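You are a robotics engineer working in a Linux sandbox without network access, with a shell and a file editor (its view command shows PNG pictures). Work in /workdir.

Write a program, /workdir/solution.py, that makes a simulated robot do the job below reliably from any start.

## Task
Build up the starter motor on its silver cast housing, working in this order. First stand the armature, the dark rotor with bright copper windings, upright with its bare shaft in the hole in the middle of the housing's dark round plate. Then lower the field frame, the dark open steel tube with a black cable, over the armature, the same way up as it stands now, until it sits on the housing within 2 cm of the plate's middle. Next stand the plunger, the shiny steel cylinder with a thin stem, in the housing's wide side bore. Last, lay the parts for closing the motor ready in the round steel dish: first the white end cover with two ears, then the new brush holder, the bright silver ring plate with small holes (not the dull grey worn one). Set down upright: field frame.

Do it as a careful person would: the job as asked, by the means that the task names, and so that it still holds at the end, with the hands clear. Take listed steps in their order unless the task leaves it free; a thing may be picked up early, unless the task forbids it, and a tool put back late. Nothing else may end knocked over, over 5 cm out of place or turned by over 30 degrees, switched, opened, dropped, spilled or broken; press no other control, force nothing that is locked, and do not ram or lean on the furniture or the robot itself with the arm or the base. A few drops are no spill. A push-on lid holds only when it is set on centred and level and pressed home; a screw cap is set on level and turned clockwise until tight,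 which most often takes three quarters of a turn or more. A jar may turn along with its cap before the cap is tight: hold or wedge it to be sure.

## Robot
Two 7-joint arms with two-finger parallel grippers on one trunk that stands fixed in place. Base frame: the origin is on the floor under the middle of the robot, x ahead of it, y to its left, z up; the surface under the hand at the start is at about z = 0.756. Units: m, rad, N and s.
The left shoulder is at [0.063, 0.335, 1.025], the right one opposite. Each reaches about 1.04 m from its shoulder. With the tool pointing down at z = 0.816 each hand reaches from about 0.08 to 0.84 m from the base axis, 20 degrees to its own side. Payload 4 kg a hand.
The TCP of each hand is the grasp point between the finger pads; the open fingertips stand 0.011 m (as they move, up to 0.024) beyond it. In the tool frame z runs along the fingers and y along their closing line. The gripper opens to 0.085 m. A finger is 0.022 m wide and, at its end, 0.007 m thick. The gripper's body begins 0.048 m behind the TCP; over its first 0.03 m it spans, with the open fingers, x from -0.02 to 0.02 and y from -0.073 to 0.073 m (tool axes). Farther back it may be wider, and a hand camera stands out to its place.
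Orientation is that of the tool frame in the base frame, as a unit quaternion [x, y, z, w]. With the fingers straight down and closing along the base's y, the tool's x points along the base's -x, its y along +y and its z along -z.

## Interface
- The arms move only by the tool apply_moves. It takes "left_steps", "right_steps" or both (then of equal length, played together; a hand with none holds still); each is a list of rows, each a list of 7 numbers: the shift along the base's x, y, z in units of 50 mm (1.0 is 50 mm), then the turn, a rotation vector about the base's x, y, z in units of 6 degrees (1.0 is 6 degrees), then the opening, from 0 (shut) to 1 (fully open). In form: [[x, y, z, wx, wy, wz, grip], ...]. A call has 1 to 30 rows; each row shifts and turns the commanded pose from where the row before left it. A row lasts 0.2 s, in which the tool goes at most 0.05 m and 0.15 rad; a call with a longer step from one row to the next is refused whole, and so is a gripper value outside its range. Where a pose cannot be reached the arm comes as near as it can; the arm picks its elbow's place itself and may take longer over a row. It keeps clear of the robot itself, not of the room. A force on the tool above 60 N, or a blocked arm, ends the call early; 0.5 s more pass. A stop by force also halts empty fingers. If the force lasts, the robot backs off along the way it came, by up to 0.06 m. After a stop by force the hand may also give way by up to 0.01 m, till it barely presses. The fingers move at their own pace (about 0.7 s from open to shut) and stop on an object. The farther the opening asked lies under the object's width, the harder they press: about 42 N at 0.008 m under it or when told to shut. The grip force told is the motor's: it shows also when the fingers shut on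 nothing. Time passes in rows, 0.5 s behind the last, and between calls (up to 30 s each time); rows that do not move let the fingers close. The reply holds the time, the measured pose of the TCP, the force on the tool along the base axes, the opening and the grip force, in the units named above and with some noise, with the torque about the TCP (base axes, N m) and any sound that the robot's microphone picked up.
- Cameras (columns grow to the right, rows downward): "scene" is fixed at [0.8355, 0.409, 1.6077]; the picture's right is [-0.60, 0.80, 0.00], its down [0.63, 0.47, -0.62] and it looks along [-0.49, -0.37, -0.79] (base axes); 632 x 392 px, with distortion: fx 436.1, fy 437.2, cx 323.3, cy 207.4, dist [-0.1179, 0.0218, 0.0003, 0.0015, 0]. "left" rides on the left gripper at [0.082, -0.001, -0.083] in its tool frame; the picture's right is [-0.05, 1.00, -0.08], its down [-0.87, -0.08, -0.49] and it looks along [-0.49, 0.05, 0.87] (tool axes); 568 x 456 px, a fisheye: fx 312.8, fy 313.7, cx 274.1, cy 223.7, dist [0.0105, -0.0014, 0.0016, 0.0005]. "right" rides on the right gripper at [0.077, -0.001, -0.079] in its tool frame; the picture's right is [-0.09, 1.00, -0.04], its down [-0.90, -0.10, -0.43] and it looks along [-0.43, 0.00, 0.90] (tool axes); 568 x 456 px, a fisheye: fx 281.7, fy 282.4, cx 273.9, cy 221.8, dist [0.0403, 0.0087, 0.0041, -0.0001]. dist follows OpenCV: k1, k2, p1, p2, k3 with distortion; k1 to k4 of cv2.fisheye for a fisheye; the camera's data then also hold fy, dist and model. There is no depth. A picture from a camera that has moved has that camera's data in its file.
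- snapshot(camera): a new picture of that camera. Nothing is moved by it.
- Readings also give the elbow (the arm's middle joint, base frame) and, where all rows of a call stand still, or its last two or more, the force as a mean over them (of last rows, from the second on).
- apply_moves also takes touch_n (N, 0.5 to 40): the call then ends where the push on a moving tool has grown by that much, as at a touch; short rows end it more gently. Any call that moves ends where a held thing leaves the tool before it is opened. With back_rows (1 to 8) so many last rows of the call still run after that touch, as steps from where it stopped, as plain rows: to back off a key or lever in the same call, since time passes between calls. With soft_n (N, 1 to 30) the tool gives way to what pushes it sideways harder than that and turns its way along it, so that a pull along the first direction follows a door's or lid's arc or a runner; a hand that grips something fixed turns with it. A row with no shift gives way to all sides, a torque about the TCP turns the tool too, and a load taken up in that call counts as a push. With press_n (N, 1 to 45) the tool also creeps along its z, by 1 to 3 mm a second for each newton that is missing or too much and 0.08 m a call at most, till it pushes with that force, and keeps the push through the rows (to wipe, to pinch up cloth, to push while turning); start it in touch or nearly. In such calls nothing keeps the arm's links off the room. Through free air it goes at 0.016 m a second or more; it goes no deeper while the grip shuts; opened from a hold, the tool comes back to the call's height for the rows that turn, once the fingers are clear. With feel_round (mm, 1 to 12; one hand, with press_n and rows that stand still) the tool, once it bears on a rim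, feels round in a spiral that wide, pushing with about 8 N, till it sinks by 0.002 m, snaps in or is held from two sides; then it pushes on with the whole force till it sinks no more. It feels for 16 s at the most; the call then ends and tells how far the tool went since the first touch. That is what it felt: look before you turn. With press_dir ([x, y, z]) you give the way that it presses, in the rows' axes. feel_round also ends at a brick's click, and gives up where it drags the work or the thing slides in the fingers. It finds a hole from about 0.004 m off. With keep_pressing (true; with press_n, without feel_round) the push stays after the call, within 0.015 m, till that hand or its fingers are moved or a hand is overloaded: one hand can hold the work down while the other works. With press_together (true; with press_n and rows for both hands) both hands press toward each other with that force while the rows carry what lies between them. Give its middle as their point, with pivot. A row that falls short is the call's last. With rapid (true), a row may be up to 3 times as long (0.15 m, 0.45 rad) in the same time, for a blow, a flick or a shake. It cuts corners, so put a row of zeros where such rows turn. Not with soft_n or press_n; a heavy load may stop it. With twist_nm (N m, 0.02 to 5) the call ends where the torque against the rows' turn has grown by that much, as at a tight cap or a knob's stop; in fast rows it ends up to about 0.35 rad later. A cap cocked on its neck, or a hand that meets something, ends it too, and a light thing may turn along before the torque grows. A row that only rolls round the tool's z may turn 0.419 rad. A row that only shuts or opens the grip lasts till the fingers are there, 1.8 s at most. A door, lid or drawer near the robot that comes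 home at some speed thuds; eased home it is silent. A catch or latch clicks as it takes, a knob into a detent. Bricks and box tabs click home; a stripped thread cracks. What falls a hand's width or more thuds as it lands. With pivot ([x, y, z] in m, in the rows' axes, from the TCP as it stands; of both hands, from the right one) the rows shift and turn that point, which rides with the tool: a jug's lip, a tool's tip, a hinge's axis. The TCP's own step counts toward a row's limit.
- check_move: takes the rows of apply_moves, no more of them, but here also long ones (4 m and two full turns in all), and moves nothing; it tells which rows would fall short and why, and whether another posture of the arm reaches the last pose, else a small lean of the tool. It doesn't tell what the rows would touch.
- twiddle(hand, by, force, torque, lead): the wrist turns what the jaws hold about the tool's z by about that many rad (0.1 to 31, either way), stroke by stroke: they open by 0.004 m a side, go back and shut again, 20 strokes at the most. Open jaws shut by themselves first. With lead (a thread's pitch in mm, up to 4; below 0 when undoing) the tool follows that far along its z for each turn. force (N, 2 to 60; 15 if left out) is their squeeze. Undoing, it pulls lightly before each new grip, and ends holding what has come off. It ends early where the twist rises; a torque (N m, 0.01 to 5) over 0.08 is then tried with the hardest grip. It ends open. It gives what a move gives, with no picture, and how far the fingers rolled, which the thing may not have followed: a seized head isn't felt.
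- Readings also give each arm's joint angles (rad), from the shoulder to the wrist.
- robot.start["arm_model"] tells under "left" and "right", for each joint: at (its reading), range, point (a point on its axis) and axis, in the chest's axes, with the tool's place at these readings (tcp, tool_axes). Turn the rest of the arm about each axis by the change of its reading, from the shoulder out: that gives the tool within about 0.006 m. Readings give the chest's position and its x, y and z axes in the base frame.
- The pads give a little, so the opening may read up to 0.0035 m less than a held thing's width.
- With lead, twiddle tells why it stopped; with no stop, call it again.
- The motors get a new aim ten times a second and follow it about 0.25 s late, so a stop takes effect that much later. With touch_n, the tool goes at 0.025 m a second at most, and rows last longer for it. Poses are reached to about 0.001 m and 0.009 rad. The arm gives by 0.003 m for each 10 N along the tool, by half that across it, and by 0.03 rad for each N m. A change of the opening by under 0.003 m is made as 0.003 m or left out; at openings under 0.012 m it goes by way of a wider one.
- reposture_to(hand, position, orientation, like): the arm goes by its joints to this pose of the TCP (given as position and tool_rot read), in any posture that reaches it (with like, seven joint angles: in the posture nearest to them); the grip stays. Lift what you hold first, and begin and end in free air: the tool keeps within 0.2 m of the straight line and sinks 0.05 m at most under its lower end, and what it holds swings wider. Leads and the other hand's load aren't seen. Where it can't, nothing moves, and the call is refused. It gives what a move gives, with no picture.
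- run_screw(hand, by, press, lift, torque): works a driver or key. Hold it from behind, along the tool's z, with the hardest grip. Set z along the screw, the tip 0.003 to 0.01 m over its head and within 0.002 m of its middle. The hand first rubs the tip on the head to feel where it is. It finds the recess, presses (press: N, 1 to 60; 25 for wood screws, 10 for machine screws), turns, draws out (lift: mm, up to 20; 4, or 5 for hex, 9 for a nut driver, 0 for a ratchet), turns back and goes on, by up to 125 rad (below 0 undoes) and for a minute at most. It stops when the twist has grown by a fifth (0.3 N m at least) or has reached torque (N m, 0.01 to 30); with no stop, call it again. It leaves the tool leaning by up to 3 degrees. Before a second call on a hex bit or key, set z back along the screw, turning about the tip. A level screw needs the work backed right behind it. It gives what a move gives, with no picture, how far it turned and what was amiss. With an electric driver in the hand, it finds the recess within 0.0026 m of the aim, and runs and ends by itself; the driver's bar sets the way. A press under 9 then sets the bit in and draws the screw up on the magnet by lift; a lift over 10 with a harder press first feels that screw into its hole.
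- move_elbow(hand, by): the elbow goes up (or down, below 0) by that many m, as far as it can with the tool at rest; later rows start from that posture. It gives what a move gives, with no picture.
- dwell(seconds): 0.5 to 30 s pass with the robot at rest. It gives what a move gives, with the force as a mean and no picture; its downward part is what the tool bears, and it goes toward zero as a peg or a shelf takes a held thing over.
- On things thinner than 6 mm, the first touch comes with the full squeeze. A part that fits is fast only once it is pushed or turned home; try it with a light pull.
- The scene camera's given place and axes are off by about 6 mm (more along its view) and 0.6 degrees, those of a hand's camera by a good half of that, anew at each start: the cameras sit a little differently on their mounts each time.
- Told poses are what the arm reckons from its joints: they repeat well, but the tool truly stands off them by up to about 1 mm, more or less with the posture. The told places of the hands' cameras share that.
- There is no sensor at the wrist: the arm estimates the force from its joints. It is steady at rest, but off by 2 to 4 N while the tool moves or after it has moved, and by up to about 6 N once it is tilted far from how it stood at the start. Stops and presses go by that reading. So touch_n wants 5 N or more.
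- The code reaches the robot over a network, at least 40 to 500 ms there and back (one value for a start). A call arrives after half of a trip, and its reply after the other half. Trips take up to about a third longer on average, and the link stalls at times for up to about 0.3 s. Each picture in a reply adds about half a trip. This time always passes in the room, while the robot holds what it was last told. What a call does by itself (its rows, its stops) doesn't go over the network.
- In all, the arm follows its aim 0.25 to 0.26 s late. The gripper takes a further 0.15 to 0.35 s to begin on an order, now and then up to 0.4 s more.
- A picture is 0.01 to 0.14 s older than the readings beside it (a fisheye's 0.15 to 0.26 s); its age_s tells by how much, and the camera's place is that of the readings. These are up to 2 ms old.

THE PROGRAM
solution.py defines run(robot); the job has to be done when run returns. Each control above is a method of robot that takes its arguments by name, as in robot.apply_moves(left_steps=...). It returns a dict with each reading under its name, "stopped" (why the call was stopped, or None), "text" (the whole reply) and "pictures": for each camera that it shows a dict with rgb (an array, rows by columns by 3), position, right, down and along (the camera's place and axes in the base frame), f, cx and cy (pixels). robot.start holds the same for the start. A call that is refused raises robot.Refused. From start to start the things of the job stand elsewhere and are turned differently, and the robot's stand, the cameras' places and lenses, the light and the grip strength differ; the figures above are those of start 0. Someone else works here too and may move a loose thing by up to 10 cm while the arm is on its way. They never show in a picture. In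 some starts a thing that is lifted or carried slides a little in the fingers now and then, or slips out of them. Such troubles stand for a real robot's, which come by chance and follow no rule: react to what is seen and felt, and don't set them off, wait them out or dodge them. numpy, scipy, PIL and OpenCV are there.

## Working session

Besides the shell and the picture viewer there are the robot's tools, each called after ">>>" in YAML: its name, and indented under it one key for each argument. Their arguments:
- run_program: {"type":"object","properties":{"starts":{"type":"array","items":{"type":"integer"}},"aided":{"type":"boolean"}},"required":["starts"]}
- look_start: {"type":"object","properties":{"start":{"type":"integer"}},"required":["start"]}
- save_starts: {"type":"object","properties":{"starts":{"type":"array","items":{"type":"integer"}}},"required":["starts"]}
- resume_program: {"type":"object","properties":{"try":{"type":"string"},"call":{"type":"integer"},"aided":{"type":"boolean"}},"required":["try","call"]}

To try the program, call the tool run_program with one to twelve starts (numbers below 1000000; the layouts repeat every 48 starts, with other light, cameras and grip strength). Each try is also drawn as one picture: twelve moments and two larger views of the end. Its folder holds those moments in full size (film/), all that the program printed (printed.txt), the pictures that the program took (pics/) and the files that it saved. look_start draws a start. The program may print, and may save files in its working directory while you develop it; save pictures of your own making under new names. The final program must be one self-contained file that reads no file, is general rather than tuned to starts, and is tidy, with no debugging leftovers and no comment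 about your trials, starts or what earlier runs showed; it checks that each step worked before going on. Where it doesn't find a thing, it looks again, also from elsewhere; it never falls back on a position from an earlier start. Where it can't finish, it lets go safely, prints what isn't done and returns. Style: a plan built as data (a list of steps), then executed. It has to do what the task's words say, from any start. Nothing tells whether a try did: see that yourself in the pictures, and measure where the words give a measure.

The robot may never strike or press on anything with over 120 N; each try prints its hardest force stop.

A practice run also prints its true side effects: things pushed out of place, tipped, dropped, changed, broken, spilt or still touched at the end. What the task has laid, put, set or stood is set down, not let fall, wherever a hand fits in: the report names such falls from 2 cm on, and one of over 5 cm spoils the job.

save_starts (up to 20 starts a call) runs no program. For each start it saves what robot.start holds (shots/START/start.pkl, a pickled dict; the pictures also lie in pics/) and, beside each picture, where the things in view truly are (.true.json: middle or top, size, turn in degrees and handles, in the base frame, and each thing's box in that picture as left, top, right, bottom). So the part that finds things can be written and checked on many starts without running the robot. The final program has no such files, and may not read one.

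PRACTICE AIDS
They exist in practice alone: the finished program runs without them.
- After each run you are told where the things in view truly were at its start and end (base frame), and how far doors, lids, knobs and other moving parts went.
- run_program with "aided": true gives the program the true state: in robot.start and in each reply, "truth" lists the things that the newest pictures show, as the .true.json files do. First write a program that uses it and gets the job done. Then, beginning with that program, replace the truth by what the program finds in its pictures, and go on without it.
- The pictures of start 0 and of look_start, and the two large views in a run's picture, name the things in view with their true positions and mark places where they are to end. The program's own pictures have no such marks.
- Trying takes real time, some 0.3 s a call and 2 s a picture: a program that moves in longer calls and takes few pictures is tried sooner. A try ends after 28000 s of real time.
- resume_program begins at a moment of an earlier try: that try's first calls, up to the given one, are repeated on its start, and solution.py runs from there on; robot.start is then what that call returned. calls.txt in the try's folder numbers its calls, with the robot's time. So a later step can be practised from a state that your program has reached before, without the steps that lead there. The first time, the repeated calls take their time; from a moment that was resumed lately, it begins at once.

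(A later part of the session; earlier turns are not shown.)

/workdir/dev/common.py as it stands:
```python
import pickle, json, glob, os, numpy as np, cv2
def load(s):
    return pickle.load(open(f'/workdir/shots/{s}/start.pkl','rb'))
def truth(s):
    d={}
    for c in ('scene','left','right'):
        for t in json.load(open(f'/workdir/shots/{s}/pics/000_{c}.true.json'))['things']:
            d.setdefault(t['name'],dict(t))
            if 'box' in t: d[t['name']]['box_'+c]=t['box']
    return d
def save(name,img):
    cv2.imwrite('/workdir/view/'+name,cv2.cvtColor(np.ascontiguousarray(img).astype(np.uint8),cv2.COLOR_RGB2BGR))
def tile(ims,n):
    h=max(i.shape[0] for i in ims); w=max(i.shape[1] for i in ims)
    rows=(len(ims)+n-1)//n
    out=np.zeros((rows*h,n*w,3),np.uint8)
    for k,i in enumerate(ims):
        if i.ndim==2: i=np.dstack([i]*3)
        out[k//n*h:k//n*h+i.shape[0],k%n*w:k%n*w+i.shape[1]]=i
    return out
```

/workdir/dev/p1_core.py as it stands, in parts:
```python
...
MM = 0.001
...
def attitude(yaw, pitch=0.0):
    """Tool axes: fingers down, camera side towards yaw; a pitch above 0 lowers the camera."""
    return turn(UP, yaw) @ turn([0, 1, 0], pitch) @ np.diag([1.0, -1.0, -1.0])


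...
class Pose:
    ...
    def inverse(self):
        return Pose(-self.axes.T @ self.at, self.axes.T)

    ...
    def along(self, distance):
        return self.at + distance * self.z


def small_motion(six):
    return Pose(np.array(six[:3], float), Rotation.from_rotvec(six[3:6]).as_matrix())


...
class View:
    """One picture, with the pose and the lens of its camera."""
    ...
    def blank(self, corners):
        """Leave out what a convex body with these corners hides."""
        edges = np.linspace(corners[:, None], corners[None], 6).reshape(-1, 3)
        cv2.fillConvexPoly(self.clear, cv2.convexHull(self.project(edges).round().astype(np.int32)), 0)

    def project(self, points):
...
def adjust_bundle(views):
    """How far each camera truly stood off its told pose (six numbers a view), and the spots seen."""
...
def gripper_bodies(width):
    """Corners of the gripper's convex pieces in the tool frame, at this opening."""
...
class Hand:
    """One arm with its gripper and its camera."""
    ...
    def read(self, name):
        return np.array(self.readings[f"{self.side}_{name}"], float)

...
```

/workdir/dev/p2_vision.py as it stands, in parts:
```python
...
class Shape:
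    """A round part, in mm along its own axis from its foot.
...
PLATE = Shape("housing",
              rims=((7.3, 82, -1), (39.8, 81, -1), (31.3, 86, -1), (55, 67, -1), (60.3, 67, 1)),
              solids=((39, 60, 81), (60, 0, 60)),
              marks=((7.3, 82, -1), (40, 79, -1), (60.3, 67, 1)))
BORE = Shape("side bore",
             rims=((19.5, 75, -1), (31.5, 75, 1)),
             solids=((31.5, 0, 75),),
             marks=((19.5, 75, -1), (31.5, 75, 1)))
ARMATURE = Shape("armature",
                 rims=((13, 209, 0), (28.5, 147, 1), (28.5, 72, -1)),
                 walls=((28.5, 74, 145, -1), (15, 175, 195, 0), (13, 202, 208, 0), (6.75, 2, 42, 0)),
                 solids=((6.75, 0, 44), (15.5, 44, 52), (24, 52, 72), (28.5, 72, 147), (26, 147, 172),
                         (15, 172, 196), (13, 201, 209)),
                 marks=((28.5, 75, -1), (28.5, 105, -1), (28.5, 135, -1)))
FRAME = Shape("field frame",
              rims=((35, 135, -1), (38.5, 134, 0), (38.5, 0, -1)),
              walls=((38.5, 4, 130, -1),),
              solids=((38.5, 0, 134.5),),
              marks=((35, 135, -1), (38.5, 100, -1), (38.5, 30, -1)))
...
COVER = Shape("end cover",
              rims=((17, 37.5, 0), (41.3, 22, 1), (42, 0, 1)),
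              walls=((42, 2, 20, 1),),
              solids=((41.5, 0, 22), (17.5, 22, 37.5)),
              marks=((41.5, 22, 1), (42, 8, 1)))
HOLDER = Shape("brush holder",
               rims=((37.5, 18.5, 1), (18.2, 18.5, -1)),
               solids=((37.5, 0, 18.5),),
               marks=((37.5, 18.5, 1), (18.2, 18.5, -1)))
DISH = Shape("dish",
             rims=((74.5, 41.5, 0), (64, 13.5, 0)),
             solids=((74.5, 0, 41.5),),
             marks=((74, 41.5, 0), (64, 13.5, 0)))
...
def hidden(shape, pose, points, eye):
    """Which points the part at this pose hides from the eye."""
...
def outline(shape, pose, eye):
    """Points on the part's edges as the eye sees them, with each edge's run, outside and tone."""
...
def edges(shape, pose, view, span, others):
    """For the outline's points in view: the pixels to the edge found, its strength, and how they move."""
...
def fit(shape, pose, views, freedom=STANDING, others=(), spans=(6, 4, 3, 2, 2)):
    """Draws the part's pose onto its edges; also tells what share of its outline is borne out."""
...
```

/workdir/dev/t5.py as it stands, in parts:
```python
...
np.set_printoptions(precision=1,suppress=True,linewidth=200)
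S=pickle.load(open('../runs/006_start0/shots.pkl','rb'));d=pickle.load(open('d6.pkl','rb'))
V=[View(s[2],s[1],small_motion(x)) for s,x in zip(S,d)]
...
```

>>> run_program:
  starts: [0]
  aided: true

```text
start 0: the program ran to its end; ended at 270 s after 214 calls; force stops 1, the hardest at 71 N; side effects: field frame tipped; impact socket was pushed out of place; picture: runs/007_start0/film.png
truly, at the start (base frame, m): armature middle [0.485, -0.312, 0.861], turned -4.0 degrees; housing bearing bore top [0.553, -0.092, 0.796], turned -84.0 degrees; field frame middle [0.545, 0.143, 0.823], turned -160.0 degrees; field frame seat top [0.553, -0.092, 0.838], turned -84.0 degrees; solenoid plunger middle [0.431, -0.201, 0.767], turned -83.0 degrees; end cover middle [0.563, 0.299, 0.775], turned 100.0 degrees; screw dish top [0.408, 0.341, 0.77], turned -44.0 degrees; brush holder middle [0.388, 0.121, 0.765], turned -43.0 degrees; field lead middle [0.484, 0.164, 0.797]; drive housing middle [0.53, -0.048, 0.799], turned -84.0 degrees; number two carbon brush middle [0.402, 0.136, 0.764], slid to -0.0 (shut 0.0, open 0.007); steel parts dish middle [0.408, 0.341, 0.777], turned -44.0 degrees
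truly, at the end (base frame, m): housing bearing bore top [0.554, -0.096, 0.796], turned -81.0 degrees; field frame middle [0.591, 0.12, 0.798], turned 104.0 degrees; field frame seat top [0.554, -0.096, 0.838], turned -81.0 degrees; solenoid plunger middle [0.427, -0.028, 0.767], turned 169.0 degrees; plunger bore top [0.494, 0.002, 0.774], turned -81.0 degrees; end cover middle [0.388, 0.341, 0.789], turned 87.0 degrees; screw dish top [0.408, 0.341, 0.77], turned -44.0 degrees; brush holder middle [0.437, 0.34, 0.798], turned 0.0 degrees; shift lever middle [0.499, -0.007, 0.791], turned to -0.0 degrees (shut 0.0, open 25.0); drive housing middle [0.529, -0.053, 0.799], turned -81.0 degrees; field lead middle [0.55, 0.174, 0.778]; number four carbon brush middle [0.436, 0.319, 0.797], slid to -0.0 (shut 0.0, open 0.007); number two carbon brush middle [0.436, 0.361, 0.797], slid to -0.0 (shut 0.0, open 0.007); steel parts dish middle [0.408, 0.341, 0.777], turned -44.0 degrees
truly, parts that move: number two carbon brush slides from 0 (shut) to 7 (open) mm: -0 at the start, -0 to -0 on the way, -0 at the end; number one carbon brush slides from 0 (shut) to 7 (open) mm: -0 at the start, -0 to -0 on the way, -0 at the end; shift lever turns from 0 (shut) to 25 (open) degrees: -0 at the start, -0 to -0 on the way, -0 at the end; number four carbon brush slides from 0 (shut) to 7 (open) mm: -0 at the start, -0 to -0 on the way, -0 at the end; number three carbon brush slides from 0 (shut) to 7 (open) mm: -0 at the start, -0 to -0 on the way, -0 at the end; empty pail handle turns from 0 (shut) to 236 (open) degrees: -0 at the start, -0 to -0 on the way, -0 at the end
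e housing', 'centre': [0.529, -0.053, 0.799], 'yaw': -81.0, 'tilt': 0, 'foot_top_z': [0.756, 0.842]}
   TRUTH {}
plunger [ 382.2 -208.   768.3] 8.163051393525189 0.8538203856480111
at t 181.9 [ 471.4 -195.   785.7] F [ 2.1 -0.3  6.2] w 29.9  ['thud']
grasp t 184.4 [ 471.4 -194.9  786.1] F [ 2.  -0.4  6.9] w 12.2  ['thud']
lift t 187.3 [ 471.4 -194.9  935.3] F [-0.1 -1.6  2.9] w 12.2  ['thud']
   TRUTH {'name': 'solenoid plunger', 'centre': [0.431, -0.202, 0.916], 'yaw': 104.0, 'tilt': 90, 'foot_top_z': [0.905, 0.928]}
az 28.120975391405565 False
az 208.12097539140558 False
az -61.879024608594435 True
UNREACHABLE [482.6   1.7 937.5]
over t 192.8 [421.2 -80.2 949.5] F [ 1.5  0.7 -1.4] w 11.9  ['thud']
   TRUTH {'name': 'solenoid plunger', 'centre': [0.424, -0.079, 0.904], 'yaw': 30.0, 'tilt': 159, 'foot_top_z': [0.853, 0.955]}
held [-78.6   0.3  47.7] [-77.7   0.5  47.6] [18.9 10.3 53.1] 0.74420685439592
down t 199.6 [422.4 -79.  917.7] F [ 0.   2.2 -2.8] w 11.9  ['thud']
[-90.7 -96.9  70.7]
UNREACHABLE [389.5 -96.6 950.9]
   TRUTH {'name': 'solenoid plunger', 'centre': [0.427, -0.028, 0.767], 'yaw': 169.0, 'tilt': 90, 'foot_top_z': [0.752, 0.782]}
ears 102.0
grasp t 219.5 [563.1 299.8 807.2] F [-1.   1.2  2.2] w 36.0  ['thud']
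down t 227.6 [389.4 341.  821.3] F [-1.7  1.9  2.6] w 36.0 stopped in row 12 (left hand): the force on the tool changed by as much as was asked; the commanded pose now lies on the row's line, as far along as the tool got ['thud']
   TRUTH {'name': 'end cover', 'centre': [0.389, 0.341, 0.789], 'yaw': 87.0, 'tilt': 0, 'foot_top_z': [0.77, 0.808]}
   TRUTH {'name': 'steel parts dish', 'centre': [0.408, 0.341, 0.777], 'yaw': -44.0, 'tilt': 0, 'foot_top_z': [0.756, 0.798]}
grasp t 241.3 [388.7 120.7 779.2] F [-1.2 -0.4  2.1] w 74.8  ['thud']
down t 250.7 [443.1 340.5 813.6] F [ 0.4  2.1 -0.2] w 74.8 stopped in row 14 (left hand): the force on the tool changed by as much as was asked; the commanded pose now lies on the row's line, as far along as the tool got ['thud']
   TRUTH {'name': 'brush holder', 'centre': [0.436, 0.34, 0.802], 'yaw': 0.0, 'tilt': 33, 'foot_top_z': [0.774, 0.83]}
   TRUTH {'name': 'end cover', 'centre': [0.388, 0.341, 0.789], 'yaw': 87.0, 'tilt': 0, 'foot_top_z': [0.77, 0.808]}
   TRUTH {'name': 'steel parts dish', 'centre': [0.408, 0.341, 0.777], 'yaw': -44.0, 'tilt': 0, 'foot_top_z': [0.756, 0.798]}
   TRUTH {'name': 'brush holder', 'centre': [0.437, 0.34, 0.798], 'yaw': 0.0, 'tilt': 33, 'foot_top_z': [0.77, 0.826]}
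```

```bash
cd /workdir; sed -n '1,/^plunger \[ 382.2/p' runs/007_start0/printed.txt | grep -v "^left_\|^chest\|elbow" | cut -c1-210
```

```text
left [-1.7 -2.5 -1.  -2.9  3.3 -1.7] [0.2 0.2 0.1 0.3 0.5 0.4]
right [ -1.6  -1.7 -10.9   0.7  -1.6   3.9] [0.1 0.1 0.1 0.3 0.5 0.5]
bench 0.7573488093664412
housing [552.8 -91.7 756.7] 0.79
side bore [498.5   9.9 756.6] 0.8
armature [ 484.7 -311.   756.4] 0.74
field frame [553.1 146.6 757.1] 0.82
end cover [562.7 299.8 757. ] 0.8
brush holder [388.4 121.3 756.9] 0.97
dish [408.3 340.9 756.8] 0.83
plunger [ 382.5 -206.7  768.2] 0.81
hover [ 484.8 -311.4  756.5] 0.7187827620447552
    settle [-0.5  0.7  0.1]
    settle [-0.1 -0.2  0. ]
pre t 63.1 [ 484.8 -310.8  956.3] F [ 1.4 -1.3  2.2] w 40.1  []
grasp t 64.9 [ 484.8 -310.9  956.4] F [ 1.1 -1.5  2.7] w 31.6  []
lift t 67.3 [ 484.4 -310.8 1056.1] F [  0.2   0.6 -10.8] w 31.6  []
held [ -0.3   0.9 200. ] [  1.4   1.  202.8] [ -1.4  -0.1 -57.3] 0.8665864642928862
over t 70.9 [ 553.1  -91.2 1056.3] F [ 4.4 -2.6 -9.8] w 31.6  []
   TRUTH {'name': 'armature', 'centre': [0.554, -0.092, 0.961], 'yaw': -4.0, 'tilt': 0, 'foot_top_z': [0.855, 1.067]}
held [  3.1   0.9 202.6] [ -1.7  -0.1 -57.3] 0.7562415574046779 plate [552.9 -92.  756.7]
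stopped stopped in row 5 (left hand): the force on the tool passed its limit at 71 N (the readings are from after the stop) (hand on the other arm); the commanded pose is now the measured one
UNREACHABLE [590.1 -46.8 983.5]
held [  5.9  -4.5 199.5] [ -1.2   1.  -57.3] 0.5230816514092439 plate [552.8 -91.8 756.8]
held [  6.9  -6.3 199.6] [ -1.8   2.1 -57.2] 0.4805408045580777 plate [552.8 -91.9 756.7]
held [  6.4  -6.9 199.5] [ -1.4   2.3 -57.2] 0.5499112243568843 plate [552.9 -91.9 756.5]
    settle [-0.1 -0.2  0.8]
peck t 85.9 [ 551.5  -91.2 1036.6] F [ 2.1  0.2 -4.4] w 31.6 stopped in row 6 (right hand): the force on the tool changed by as much as was asked; the commanded pose now lies on the row's line, as far along as 
[ 1.   0.2 79.6]
    settle [0.8 0.1 0.5]
    settle [-0.3 -0.2  0.5]
    settle [-0.3  0.1 -0.6]
peck t 92.7 [ 553.1  -91.1 1036.8] F [ 1.9 -1.4 -6.3] w 31.6 stopped in row 6 (right hand): the force on the tool changed by as much as was asked; the commanded pose now lies on the row's line, as far along as 
[ 1.4  0.5 79.7]
    settle [1.4 0.4 0.5]
    settle [-0.5 -0.1 -0.1]
    settle [-0.1 -0.  -0. ]
peck t 98.5 [ 550.7  -90.7 1036.6] F [ 1.1  1.  -5.7] w 31.6 stopped in row 7 (right hand): the force on the tool changed by as much as was asked; the commanded pose now lies on the row's line, as far along as 
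[-1.   0.9 79.5]
    settle [-0.2  1.3 -0.2]
    settle [-0.3 -0.5  0.3]
    settle [ 0.3  0.1 -0.1]
peck t 105.7 [ 551.3  -90.1 1036.5] F [ 0.9  1.9 -5.2] w 31.6 stopped in row 6 (right hand): the force on the tool changed by as much as was asked; the commanded pose now lies on the row's line, as far along as
[ 1.   0.6 79.5]
    settle [0.6 1.2 0.3]
    settle [0.2 0.1 0. ]
peck t 110.2 [ 551.7  -90.8 1036.4] F [ 0.8 -1.3 -5.1] w 31.6 stopped in row 7 (right hand): the force on the tool changed by as much as was asked; the commanded pose now lies on the row's line, as far along as
[ 0.7 -0.7 79.4]
down t 111.5 [ 552.   -90.6 1036.3] F [ 0.8 -1.6 -4.1] w 31.6 stopped in row 3 (right hand): the force on the tool changed by as much as was asked; the commanded pose now lies on the row's line, as far along as
[ 1.  -0.5 79.3]
t: 111.5
right_position: [0.552, -0.0906, 1.0363]
right_tool_rot: [0.985, 0.171, -0.009, 0.025]
right_wrist_force: [0.8, -1.6, -4.1]
right_ft_torque: [0.45, -0.19, -0.06]
right_gripper_width: 0.0316
right_grip_force: 42.0
right_joint angles: [0.611, 0.62, 0.284, 1.035, -0.12, 1.536, -0.024]
right joints allow a turn about the tool's z of: [3.491, -3.491]
stops so far: 1, the hardest at 71 N
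stopped in row 3 (right hand): the force on the tool changed by as much as was asked; the commanded pose now lies on the row's line, as far along as the tool got
   TRUTH {'name': 'armature', 'centre': [1.014, 0.346, 0.786], 'yaw': -129.0, 'tilt': 91, 'foot_top_z': [0.752, 0.82]}
   TRUTH {'name': 'drive housing', 'centre': [0.53, -0.051, 0.799], 'yaw': -84.0, 'tilt': 0, 'foot_top_z': [0.756, 0.842]}
stands [ 9.3 -2.1 35.5] [-3.1  1.2 57.2] 0.42702454090503766
cable 177.0 [459.  481.2 489.2]
hover [555.3 146.7 756.9] 0.5825725284070908
grasp t 129.1 [552.9 147.1 886.3] F [-0.4  0.5  3.3] w 77.5  ['thud']
lift t 133.6 [ 553.4  146.5 1160.9] F [ -1.7   1.7 -15.8] w 77.5  ['thud']
held [ -0.3  -0.3 129.2] [  5.3   1.1 129.2] [ -1.5  -0.1 -57.3] 0.696202995580778
UNREACHABLE [ 552.5  -91.5 1161.5]
over t 136.6 [ 552.5   27.3 1160.4] F [  0.    0.8 -15.7] w 77.5  ['thud']
held [  6.2   0.4 129.1] [ -1.7  -0.  -57.3] 0.7372485100497138
down t 144.6 [ 551.3   27.  1117.8] F [ -2.5  -0.1 -14.3] w 77.5  ['thud']
[ -0.9 119.2 231.3]
down t 147.7 [ 551.7   27.6 1076.2] F [ -1.3   1.1 -14.7] w 77.5  ['thud']
[ -0.5 119.8 189.7]
down t 151.0 [ 550.6   27.4 1033.2] F [ -1.    1.2 -14. ] w 77.5  ['thud']
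[ -1.6 119.6 146.7]
down t 154.9 [552.1  27.  992.5] F [ -0.9   0.5 -16.3] w 77.5  ['thud']
[ -0.1 118.9 106. ]
down t 157.6 [551.9  27.2 961.9] F [ -0.3   1.1 -12.4] w 77.5 stopped in row 10 (left hand): the force on the tool changed by as much as was asked; the commanded pose now lies on the row's line, as far along as
[ -0.3 119.1  75.4]
   TRUTH {'name': 'armature', 'centre': [1.014, 0.346, 0.786], 'yaw': -129.0, 'tilt': 91, 'foot_top_z': [0.752, 0.82]}
   TRUTH {'name': 'field frame', 'centre': [0.548, 0.023, 0.899], 'yaw': -142.0, 'tilt': 1, 'foot_top_z': [0.83, 0.967]}
   TRUTH {'name': 'armature', 'centre': [1.014, 0.346, 0.786], 'yaw': -129.0, 'tilt': 91, 'foot_top_z': [0.752, 0.82]}
   TRUTH {'name': 'field frame', 'centre': [0.591, 0.12, 0.798], 'yaw': 104.0, 'tilt': 90, 'foot_top_z': [0.746, 0.85]}
   TRUTH {'name': 'drive housing', 'centre': [0.529, -0.053, 0.799], 'yaw': -81.0, 'tilt': 0, 'foot_top_z': [0.756, 0.842]}
   TRUTH {}
plunger [ 382.2 -208.   768.3] 8.163051393525189 0.8538203856480111
```

View /workdir/runs/007_start0/film.png

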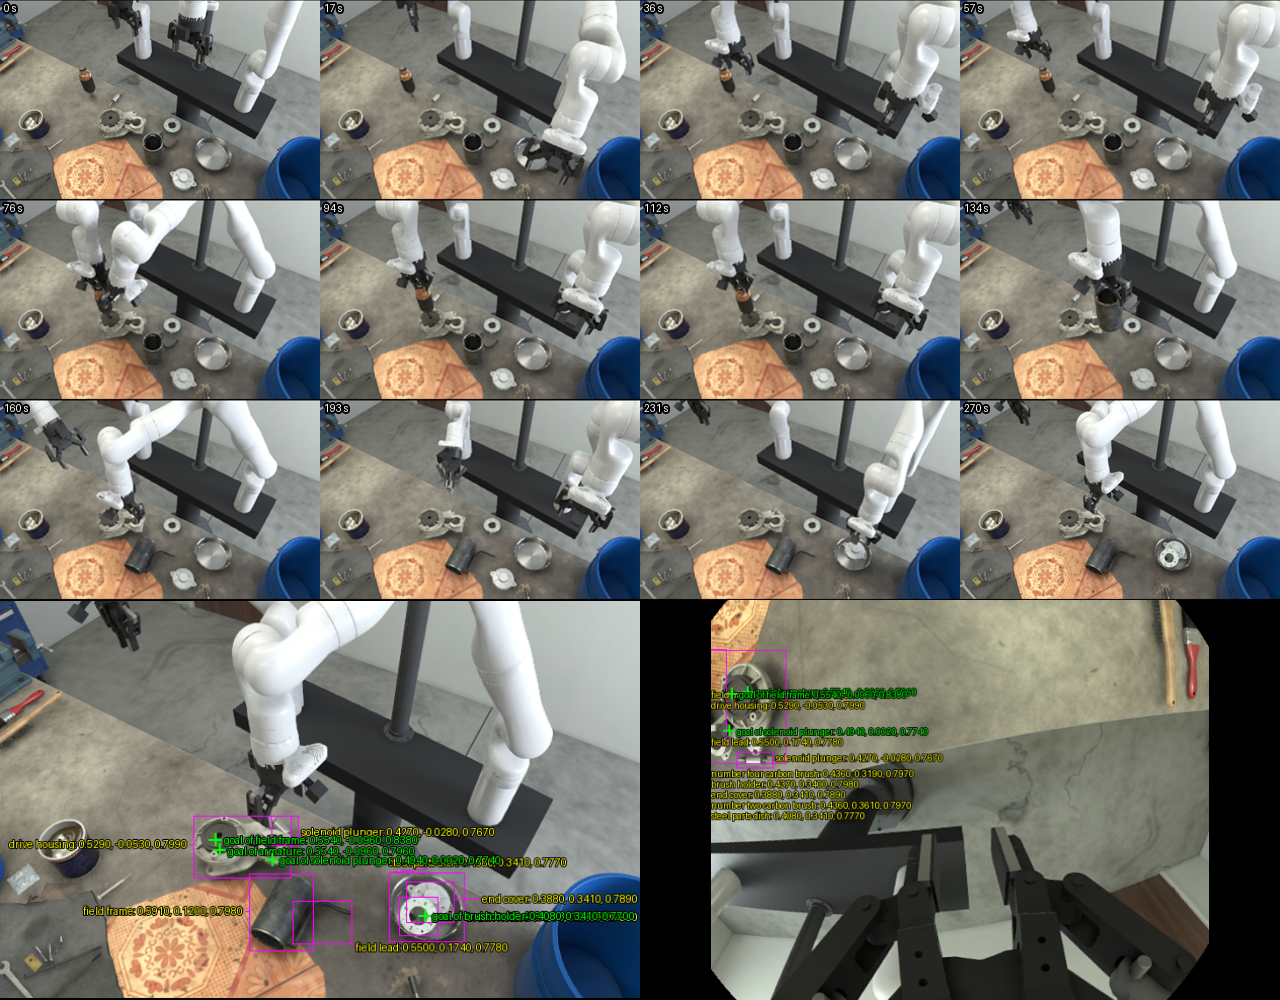

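```bash
cd /workdir/dev; cat > sheet.py <<'EOF'
import sys
from common import *
d=sorted(glob.glob(f'/workdir/runs/{int(sys.argv[1]):03d}_*'))[0]
F=sorted(glob.glob(d+'/pics/*.png'))
if len(sys.argv)==2: print(' '.join(os.path.basename(f)[:-4] for f in F));sys.exit()
sc=float(sys.argv[2]);sel=[]
for a in sys.argv[3:]:
    lo,hi=(a.split('-')+[a])[:2];sel+=[f for f in F if int(lo)<=int(os.path.basename(f).split('_')[0])<=int(hi)]
ims=[]
for f in sel:
    im=cv2.resize(cv2.imread(f)[...,::-1],None,fx=sc,fy=sc,interpolation=cv2.INTER_AREA if sc<1 else cv2.INTER_CUBIC).copy();cv2.putText(im,os.path.basename(f)[:-4],(5,16),0,.5,(255,255,0),2);ims.append(im)
save('a.png',tile(ims,min(len(ims),int(1750//ims[0].shape[1]))))
EOF
python3 sheet.py 7; python3 sheet.py 7 .6 44-56 95-102 195-213
```

```text
000_left 000_right 000_scene 005_left 009_left 013_left 016_left 020_left 023_left 027_left 032_right 036_right 039_right 043_right 046_right 050_right 053_right 057_right 067_right 071_right 077_left 080_left 117_right 125_left 132_left 135_left 139_right 141_right 143_right 146_right 148_right 150_right 155_left 163_right 166_right 173_right 177_right 184_right 187_left 189_left 191_left 208_left 216_left 227_left 232_left 239_left 242_left 246_left
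```

View /workdir/view/a.png

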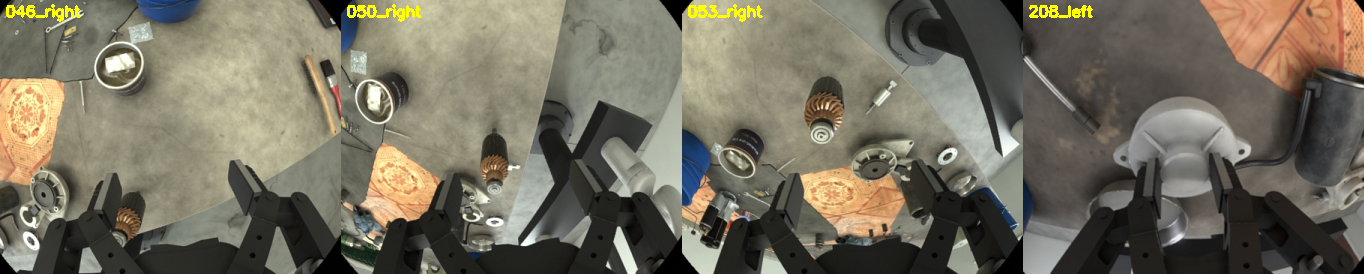

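```bash
cd /workdir/dev; python3 sheet.py 7 .75 67 71 77 132 139 150 177 216 227 232 239 242
```

```text
(no output)
```

View /workdir/view/a.png

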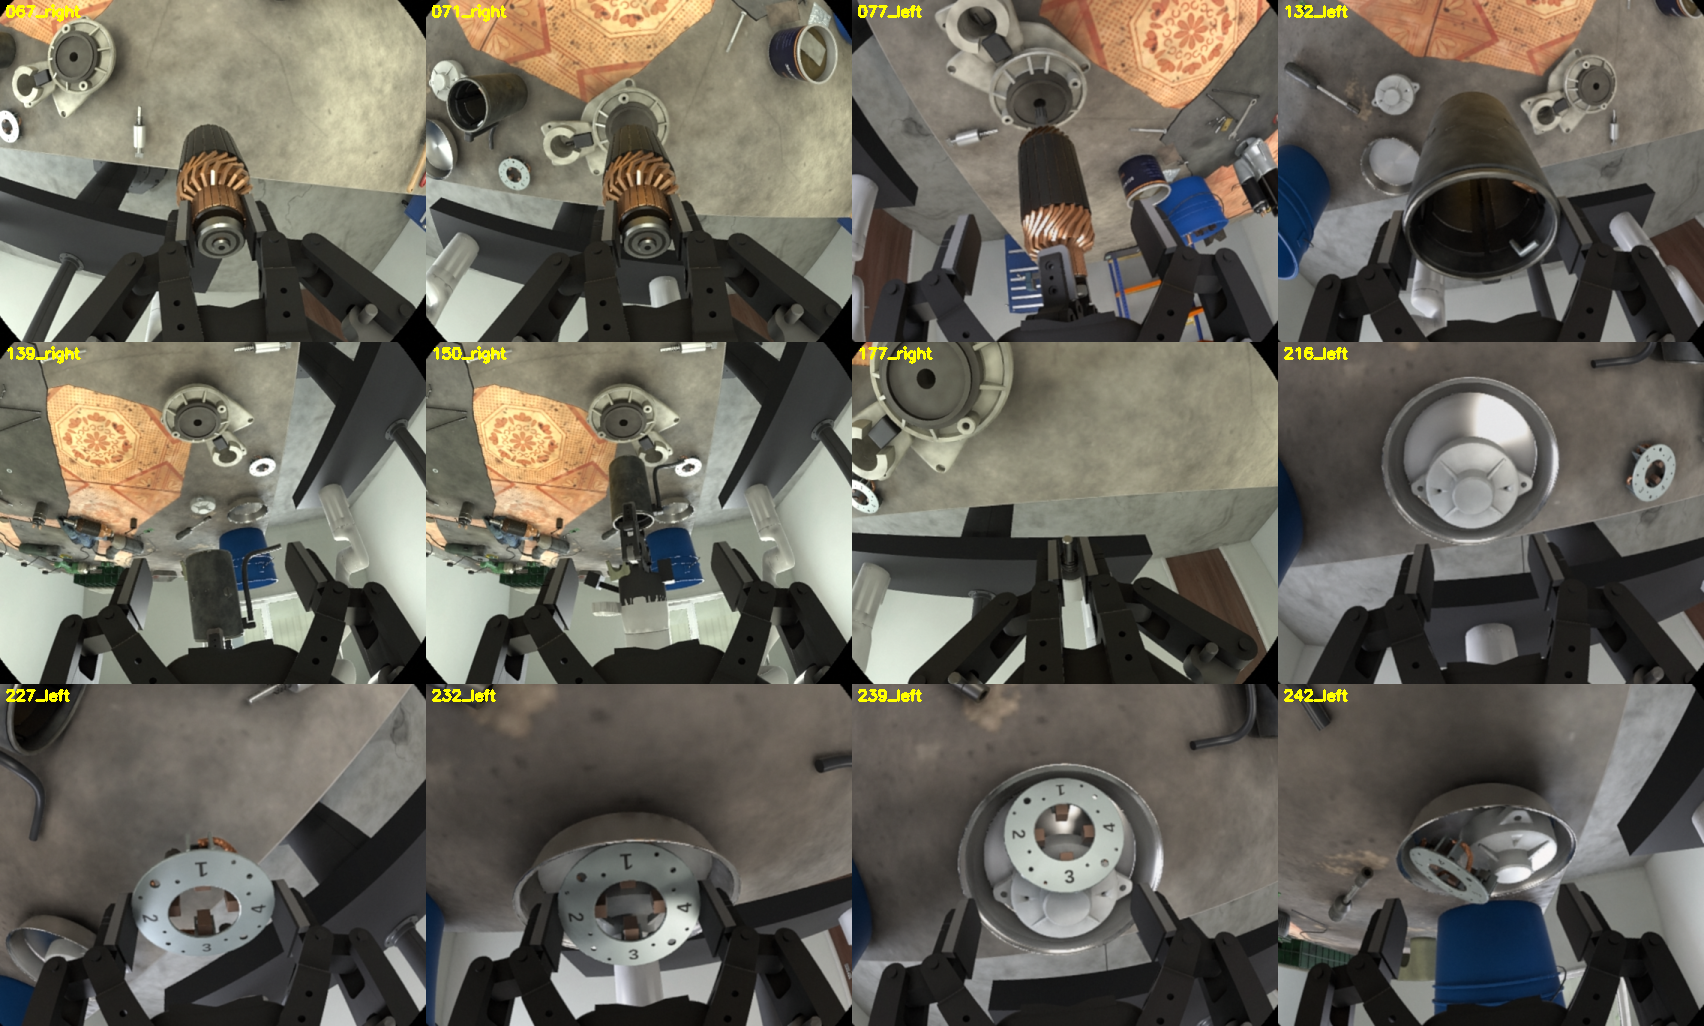

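```bash
cd /workdir/dev; cat > lib.py <<'EOF'
from common import *
exec(open('/workdir/dev/p1_core.py').read()+open('/workdir/dev/p2_vision.py').read())
import time
np.set_printoptions(precision=1,suppress=True,linewidth=200)
def pic(run,n,corr=None,width=.085,mount=None):
    f=glob.glob(f'/workdir/runs/{run:03d}_*/pics/{n:03d}_*.png')[0];side=f[:-4].split('_')[-1]
    p=json.load(open(f[:-4]+'.json'));p['rgb']=cv2.imread(f)[...,::-1]
    v=View(p,side,corr[side] if corr else None)
    if mount:
        v.tool=v.told@mount[side].inverse()
        for c in gripper_bodies(width): v.blank(v.tool(c))
    return v
def overlay(v,items,k=3,half=None,others=(),gam=.7):
    im=cv2.resize((255*(v.rgb/255)**gam*(1-(1-v.clear[...,None])*[0,.25,.25])).astype(np.uint8),None,fx=k,fy=k,interpolation=cv2.INTER_CUBIC)
    for sh,pose in items:
        pts,_,_,tone=outline(sh,pose,v.pose.at);hid=hidden(sh,pose,pts,v.pose.at)
        for o,w in others: hid|=hidden(o,w,pts,v.pose.at)
        for p,t in zip(v.project(pts)[~hid],tone[~hid]): cv2.circle(im,tuple(np.round((p+.5)*k-.5).astype(int).tolist()),1,{1:(0,255,0),-1:(255,0,0),0:(0,200,255)}[int(t)],-1)
    if half:
        c=np.round(v.project(items[0][1].along(items[0][0].height*.75))*k).astype(int);im=np.pad(im,((half*k,)*2,(half*k,)*2,(0,0)));c=np.clip(c,0,[568*k,456*k]);im=im[c[1]:c[1]+2*half*k,c[0]:c[0]+2*half*k]
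    return im
EOF
cat > t6.py <<'EOF'
from lib import *
st=load(0);M={n:Hand(None,n,st).mount for n in('left','right')}
C={'left':small_motion(np.array([-1.7,-2.5,-1.,-2.9,3.3,-1.7])*MM),'right':small_motion(np.array([-1.6,-1.7,-10.9,0.7,-1.6,3.9])*MM)}
v=pic(7,67,C,.0316,M);a=v.tool@Pose(np.array([-.3,0,200])*MM,attitude(0))
w=pic(7,132,C,.0775,M);f=w.tool@Pose(np.array([-.3,0,129.5])*MM,attitude(0))
u=pic(7,57,C,.085,M)
save('a.png',tile([overlay(v,[(ARMATURE,a)],4)[600:1450,850:1450],overlay(u,[(ARMATURE,Pose(np.array([484.7,-311.3,756.3])*MM))],5)[650:1500,1150:1700],overlay(w,[(FRAME,f)],3)[330:1180,480:1180]],3))
EOF
python3 t6.py
```

```text
(no output)
```

View /workdir/view/a.png

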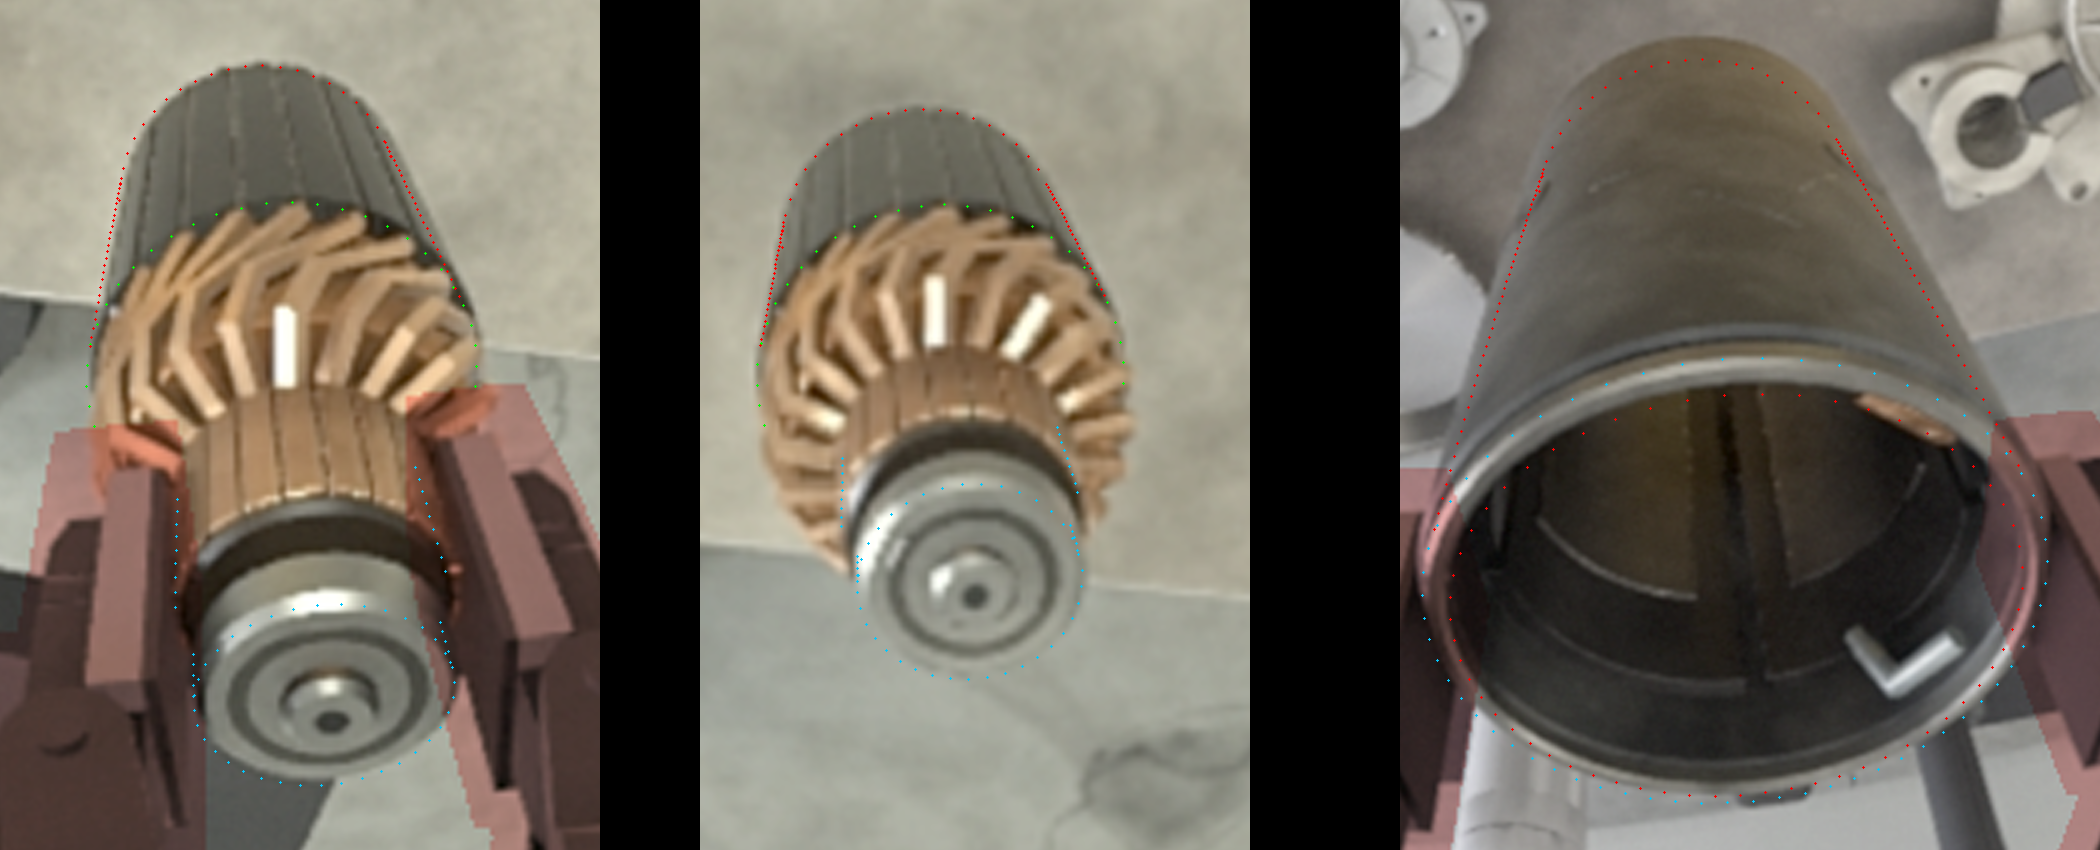

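```bash
cd /workdir/dev; cat > t7.py <<'EOF'
from lib import *
st=load(0);M={n:Hand(None,n,st).mount for n in('left','right')}
S=pickle.load(open('../runs/006_start0/shots.pkl','rb'))
V=[View(s[2],s[1]) for s in S]
for v,s in zip(V,S):
    for c in gripper_bodies(.085): v.blank(Pose(s[3],s[4])(c))
ex=[(57,.085),(125,.085),(163,.085),(166,.085)]
V+=[pic(7,n,None,w,M) for n,w in ex]
if not os.path.exists('d7.pkl'): pickle.dump(adjust_bundle(V),open('d7.pkl','wb'))
d,pts=pickle.load(open('d7.pkl','rb'))
for v,x in zip(V,d): v.pose=v.told@small_motion(x)
k=(abs(pts[:,2]-.756)<.004);print('z bare',np.median(pts[k&(pts[:,0]<.56),2])*1000,(k&(pts[:,0]<.56)).sum(),'mat',np.median(pts[k&(pts[:,0]>.65)&(abs(pts[:,1])<.2),2])*1000)
B=.756
def refine(sh,xy,vs,rims=(),walls=()):
    vs=[V[i] for i in vs];p=Pose(np.array([*xy,B]));p,q=fit(sh,p,vs,(.02,.02,1e-6,1e-6,1e-6,1e-6));print(sh.name,p.at*1000,q)
    for r,z,t in rims:
        r0,z0=r,z
        for span in (3,2,2,2):
            e=np.vstack([edges(Shape('',rims=((r,z,t),),solids=sh.solids),p,v,span,()) for v in vs])
            A=np.c_[np.hypot(e[:,2],e[:,3]),e[:,4]]*MM;x=np.zeros(2)
            for _ in range(6):
                w=np.clip(e[:,1]/.03,0,1)**2/(1+((e[:,0]-A@x)/.8)**2)**2;x=np.linalg.solve(A.T*w@A+.1*np.eye(2),A.T*w@e[:,0])
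            r+=x[0];z+=x[1]
        print('  rim',(r0,z0,t),'->',round(r,2),round(z,2),'n',len(e),'share',round(np.mean((e[:,1]>.03)&(abs(e[:,0]-A@x)<.7)),2))
    for r,a,b,t in walls:
        out=[]
        for v in vs:
            e=edges(Shape('',walls=((r,a,b,t),),rims=((0.01,(a+b)/2,0),),solids=sh.solids),p,v,2,());e=e[e[:,1]>.03]
            if len(e)>5: out.append(np.mean(np.sort(e[:,0]/np.hypot(e[:,2],e[:,3])*1000)[1:-1]))
        print('  wall',r,np.round(r+np.array(out),1))
refine(ARMATURE,(.4847,-.3113),[0,1,3,4,5,7,8,9,10,11,35],[(12.5,208,0),(8.7,208.5,1),(10,208.5,-1),(1.5,211,-1),(28.5,147,0),(28.5,72,-1),(14.8,195.5,-1)],ARMATURE.walls)
refine(FRAME,(.5533,.1463),[20,21,22,23,24,25,26,27,28,36,30,32],[(35,135,-1),(37.7,134.5,1),(38.5,130,0),(38.5,0,-1),(30,110,-1)],FRAME.walls)
refine(PLATE,(.5528,-.0917),[0,1,2,3,4,5,6,12,13,14,19,12,14],PLATE.rims+((35,86,0),(34.8,82,0)))
refine(BORE,(.4984,.01),[0,1,2,3,4,5,6,12,13,14,19,13],BORE.rims)
refine(COVER,(.5628,.2995),[20,21,22,23,24,25,26,27,29,30,29],COVER.rims)
refine(HOLDER,(.3885,.1215),[20,21,22,23,24,25,26,27,31,32],HOLDER.rims)
refine(DISH,(.4083,.3412),[20,21,22,23,24,25,26,27,33,34],DISH.rims+((75,41,0),(72,41,0)))
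EOF
python3 t7.py
```

```text
z bare 756.2626225899664 42 mat 756.8284222009652
armature [ 484.8 -311.4  756. ] 0.7194179526801325
  rim (12.5, 208, 0) -> 13.31 206.95 n 190 share 0.62
  rim (8.7, 208.5, 1) -> 8.17 208.99 n 142 share 0.63
  rim (10, 208.5, -1) -> 9.88 209.04 n 157 share 0.54
  rim (1.5, 211, -1) -> 1.35 212.12 n 136 share 0.48
  rim (28.5, 147, 0) -> 28.9 146.16 n 275 share 0.52
  rim (28.5, 72, -1) -> 28.48 72.77 n 236 share 0.72
  rim (14.8, 195.5, -1) -> 14.6 194.83 n 179 share 0.56
  wall 28.5 [28.1 28.2 28.4 27.6 28.  28.4 28.5 28.5]
  wall 15 [14.9 15.8 14.7 15.  15.7 15.3 14.6]
  wall 13 [11.9 12.3 12.8 13.5 13.5]
  wall 6.75 [7.2 7.4 7.2 7.5 6.8 6.8 6.8]
field frame [553.1 146.3 756. ] 0.650269890654882
  rim (35, 135, -1) -> 34.98 135.1 n 570 share 0.74
  rim (37.7, 134.5, 1) -> 38.14 134.72 n 615 share 0.54
  rim (38.5, 130, 0) -> 37.78 132.38 n 0 share nan
  rim (38.5, 0, -1) -> 38.56 1.47 n 302 share 0.46
  rim (30, 110, -1) -> 30.0 110.0 n 0 share nan
  wall 38.5 [38.4 38.3 38.6 38.4 39.2 39.3 38.4 38.8 38.9 38.9 38.5]
housing [552.7 -92.  756. ] 0.8473538281350264
  rim (7.3, 82, -1) -> 7.01 82.29 n 403 share 0.89
  rim (39.8, 81, -1) -> 39.88 81.6 n 819 share 0.7
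  rim (31.3, 86, -1) -> 31.02 86.06 n 715 share 0.89
  rim (55, 67, -1) -> 54.9 67.62 n 990 share 0.82
  rim (60.3, 67, 1) -> 60.5 67.0 n 1069 share 0.64
  rim (35, 86, 0) -> 34.64 86.23 n 751 share 0.74
  rim (34.8, 82, 0) -> 35.23 83.23 n 767 share 0.59
side bore [498.4   9.8 756. ] 0.8333181281037101
  rim (19.5, 75, -1) -> 19.15 75.2 n 491 share 0.82
  rim (31.5, 75, 1) -> 31.53 75.24 n 626 share 0.73
end cover [562.8 299.6 756. ] 0.8474626256687001
  rim (17, 37.5, 0) -> 17.13 37.24 n 349 share 0.58
  rim (41.3, 22, 1) -> 41.3 22.52 n 547 share 0.85
  rim (42, 0, 1) -> 42.12 1.01 n 237 share 0.7
brush holder [388.3 121.5 756. ] 0.9436936936936937
  rim (37.5, 18.5, 1) -> 37.77 18.51 n 532 share 0.92
  rim (18.2, 18.5, -1) -> 17.67 18.55 n 346 share 0.78
dish [408.2 340.7 756. ] 0.8438400995779157
  rim (74.5, 41.5, 0) -> 74.82 41.76 n 576 share 0.64
  rim (64, 13.5, 0) -> 64.0 13.5 n 0 share nan
  rim (75, 41, 0) -> 74.83 41.78 n 576 share 0.64
  rim (72, 41, 0) -> 71.78 39.71 n 0 share nan
numpy/_core/fromnumeric.py:3860: RuntimeWarning: Mean of empty slice.
  return _methods._mean(a, axis=axis, dtype=dtype,
numpy/_core/_methods.py:144: RuntimeWarning: invalid value encountered in scalar divide
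  ret = ret.dtype.type(ret / rcount)
```

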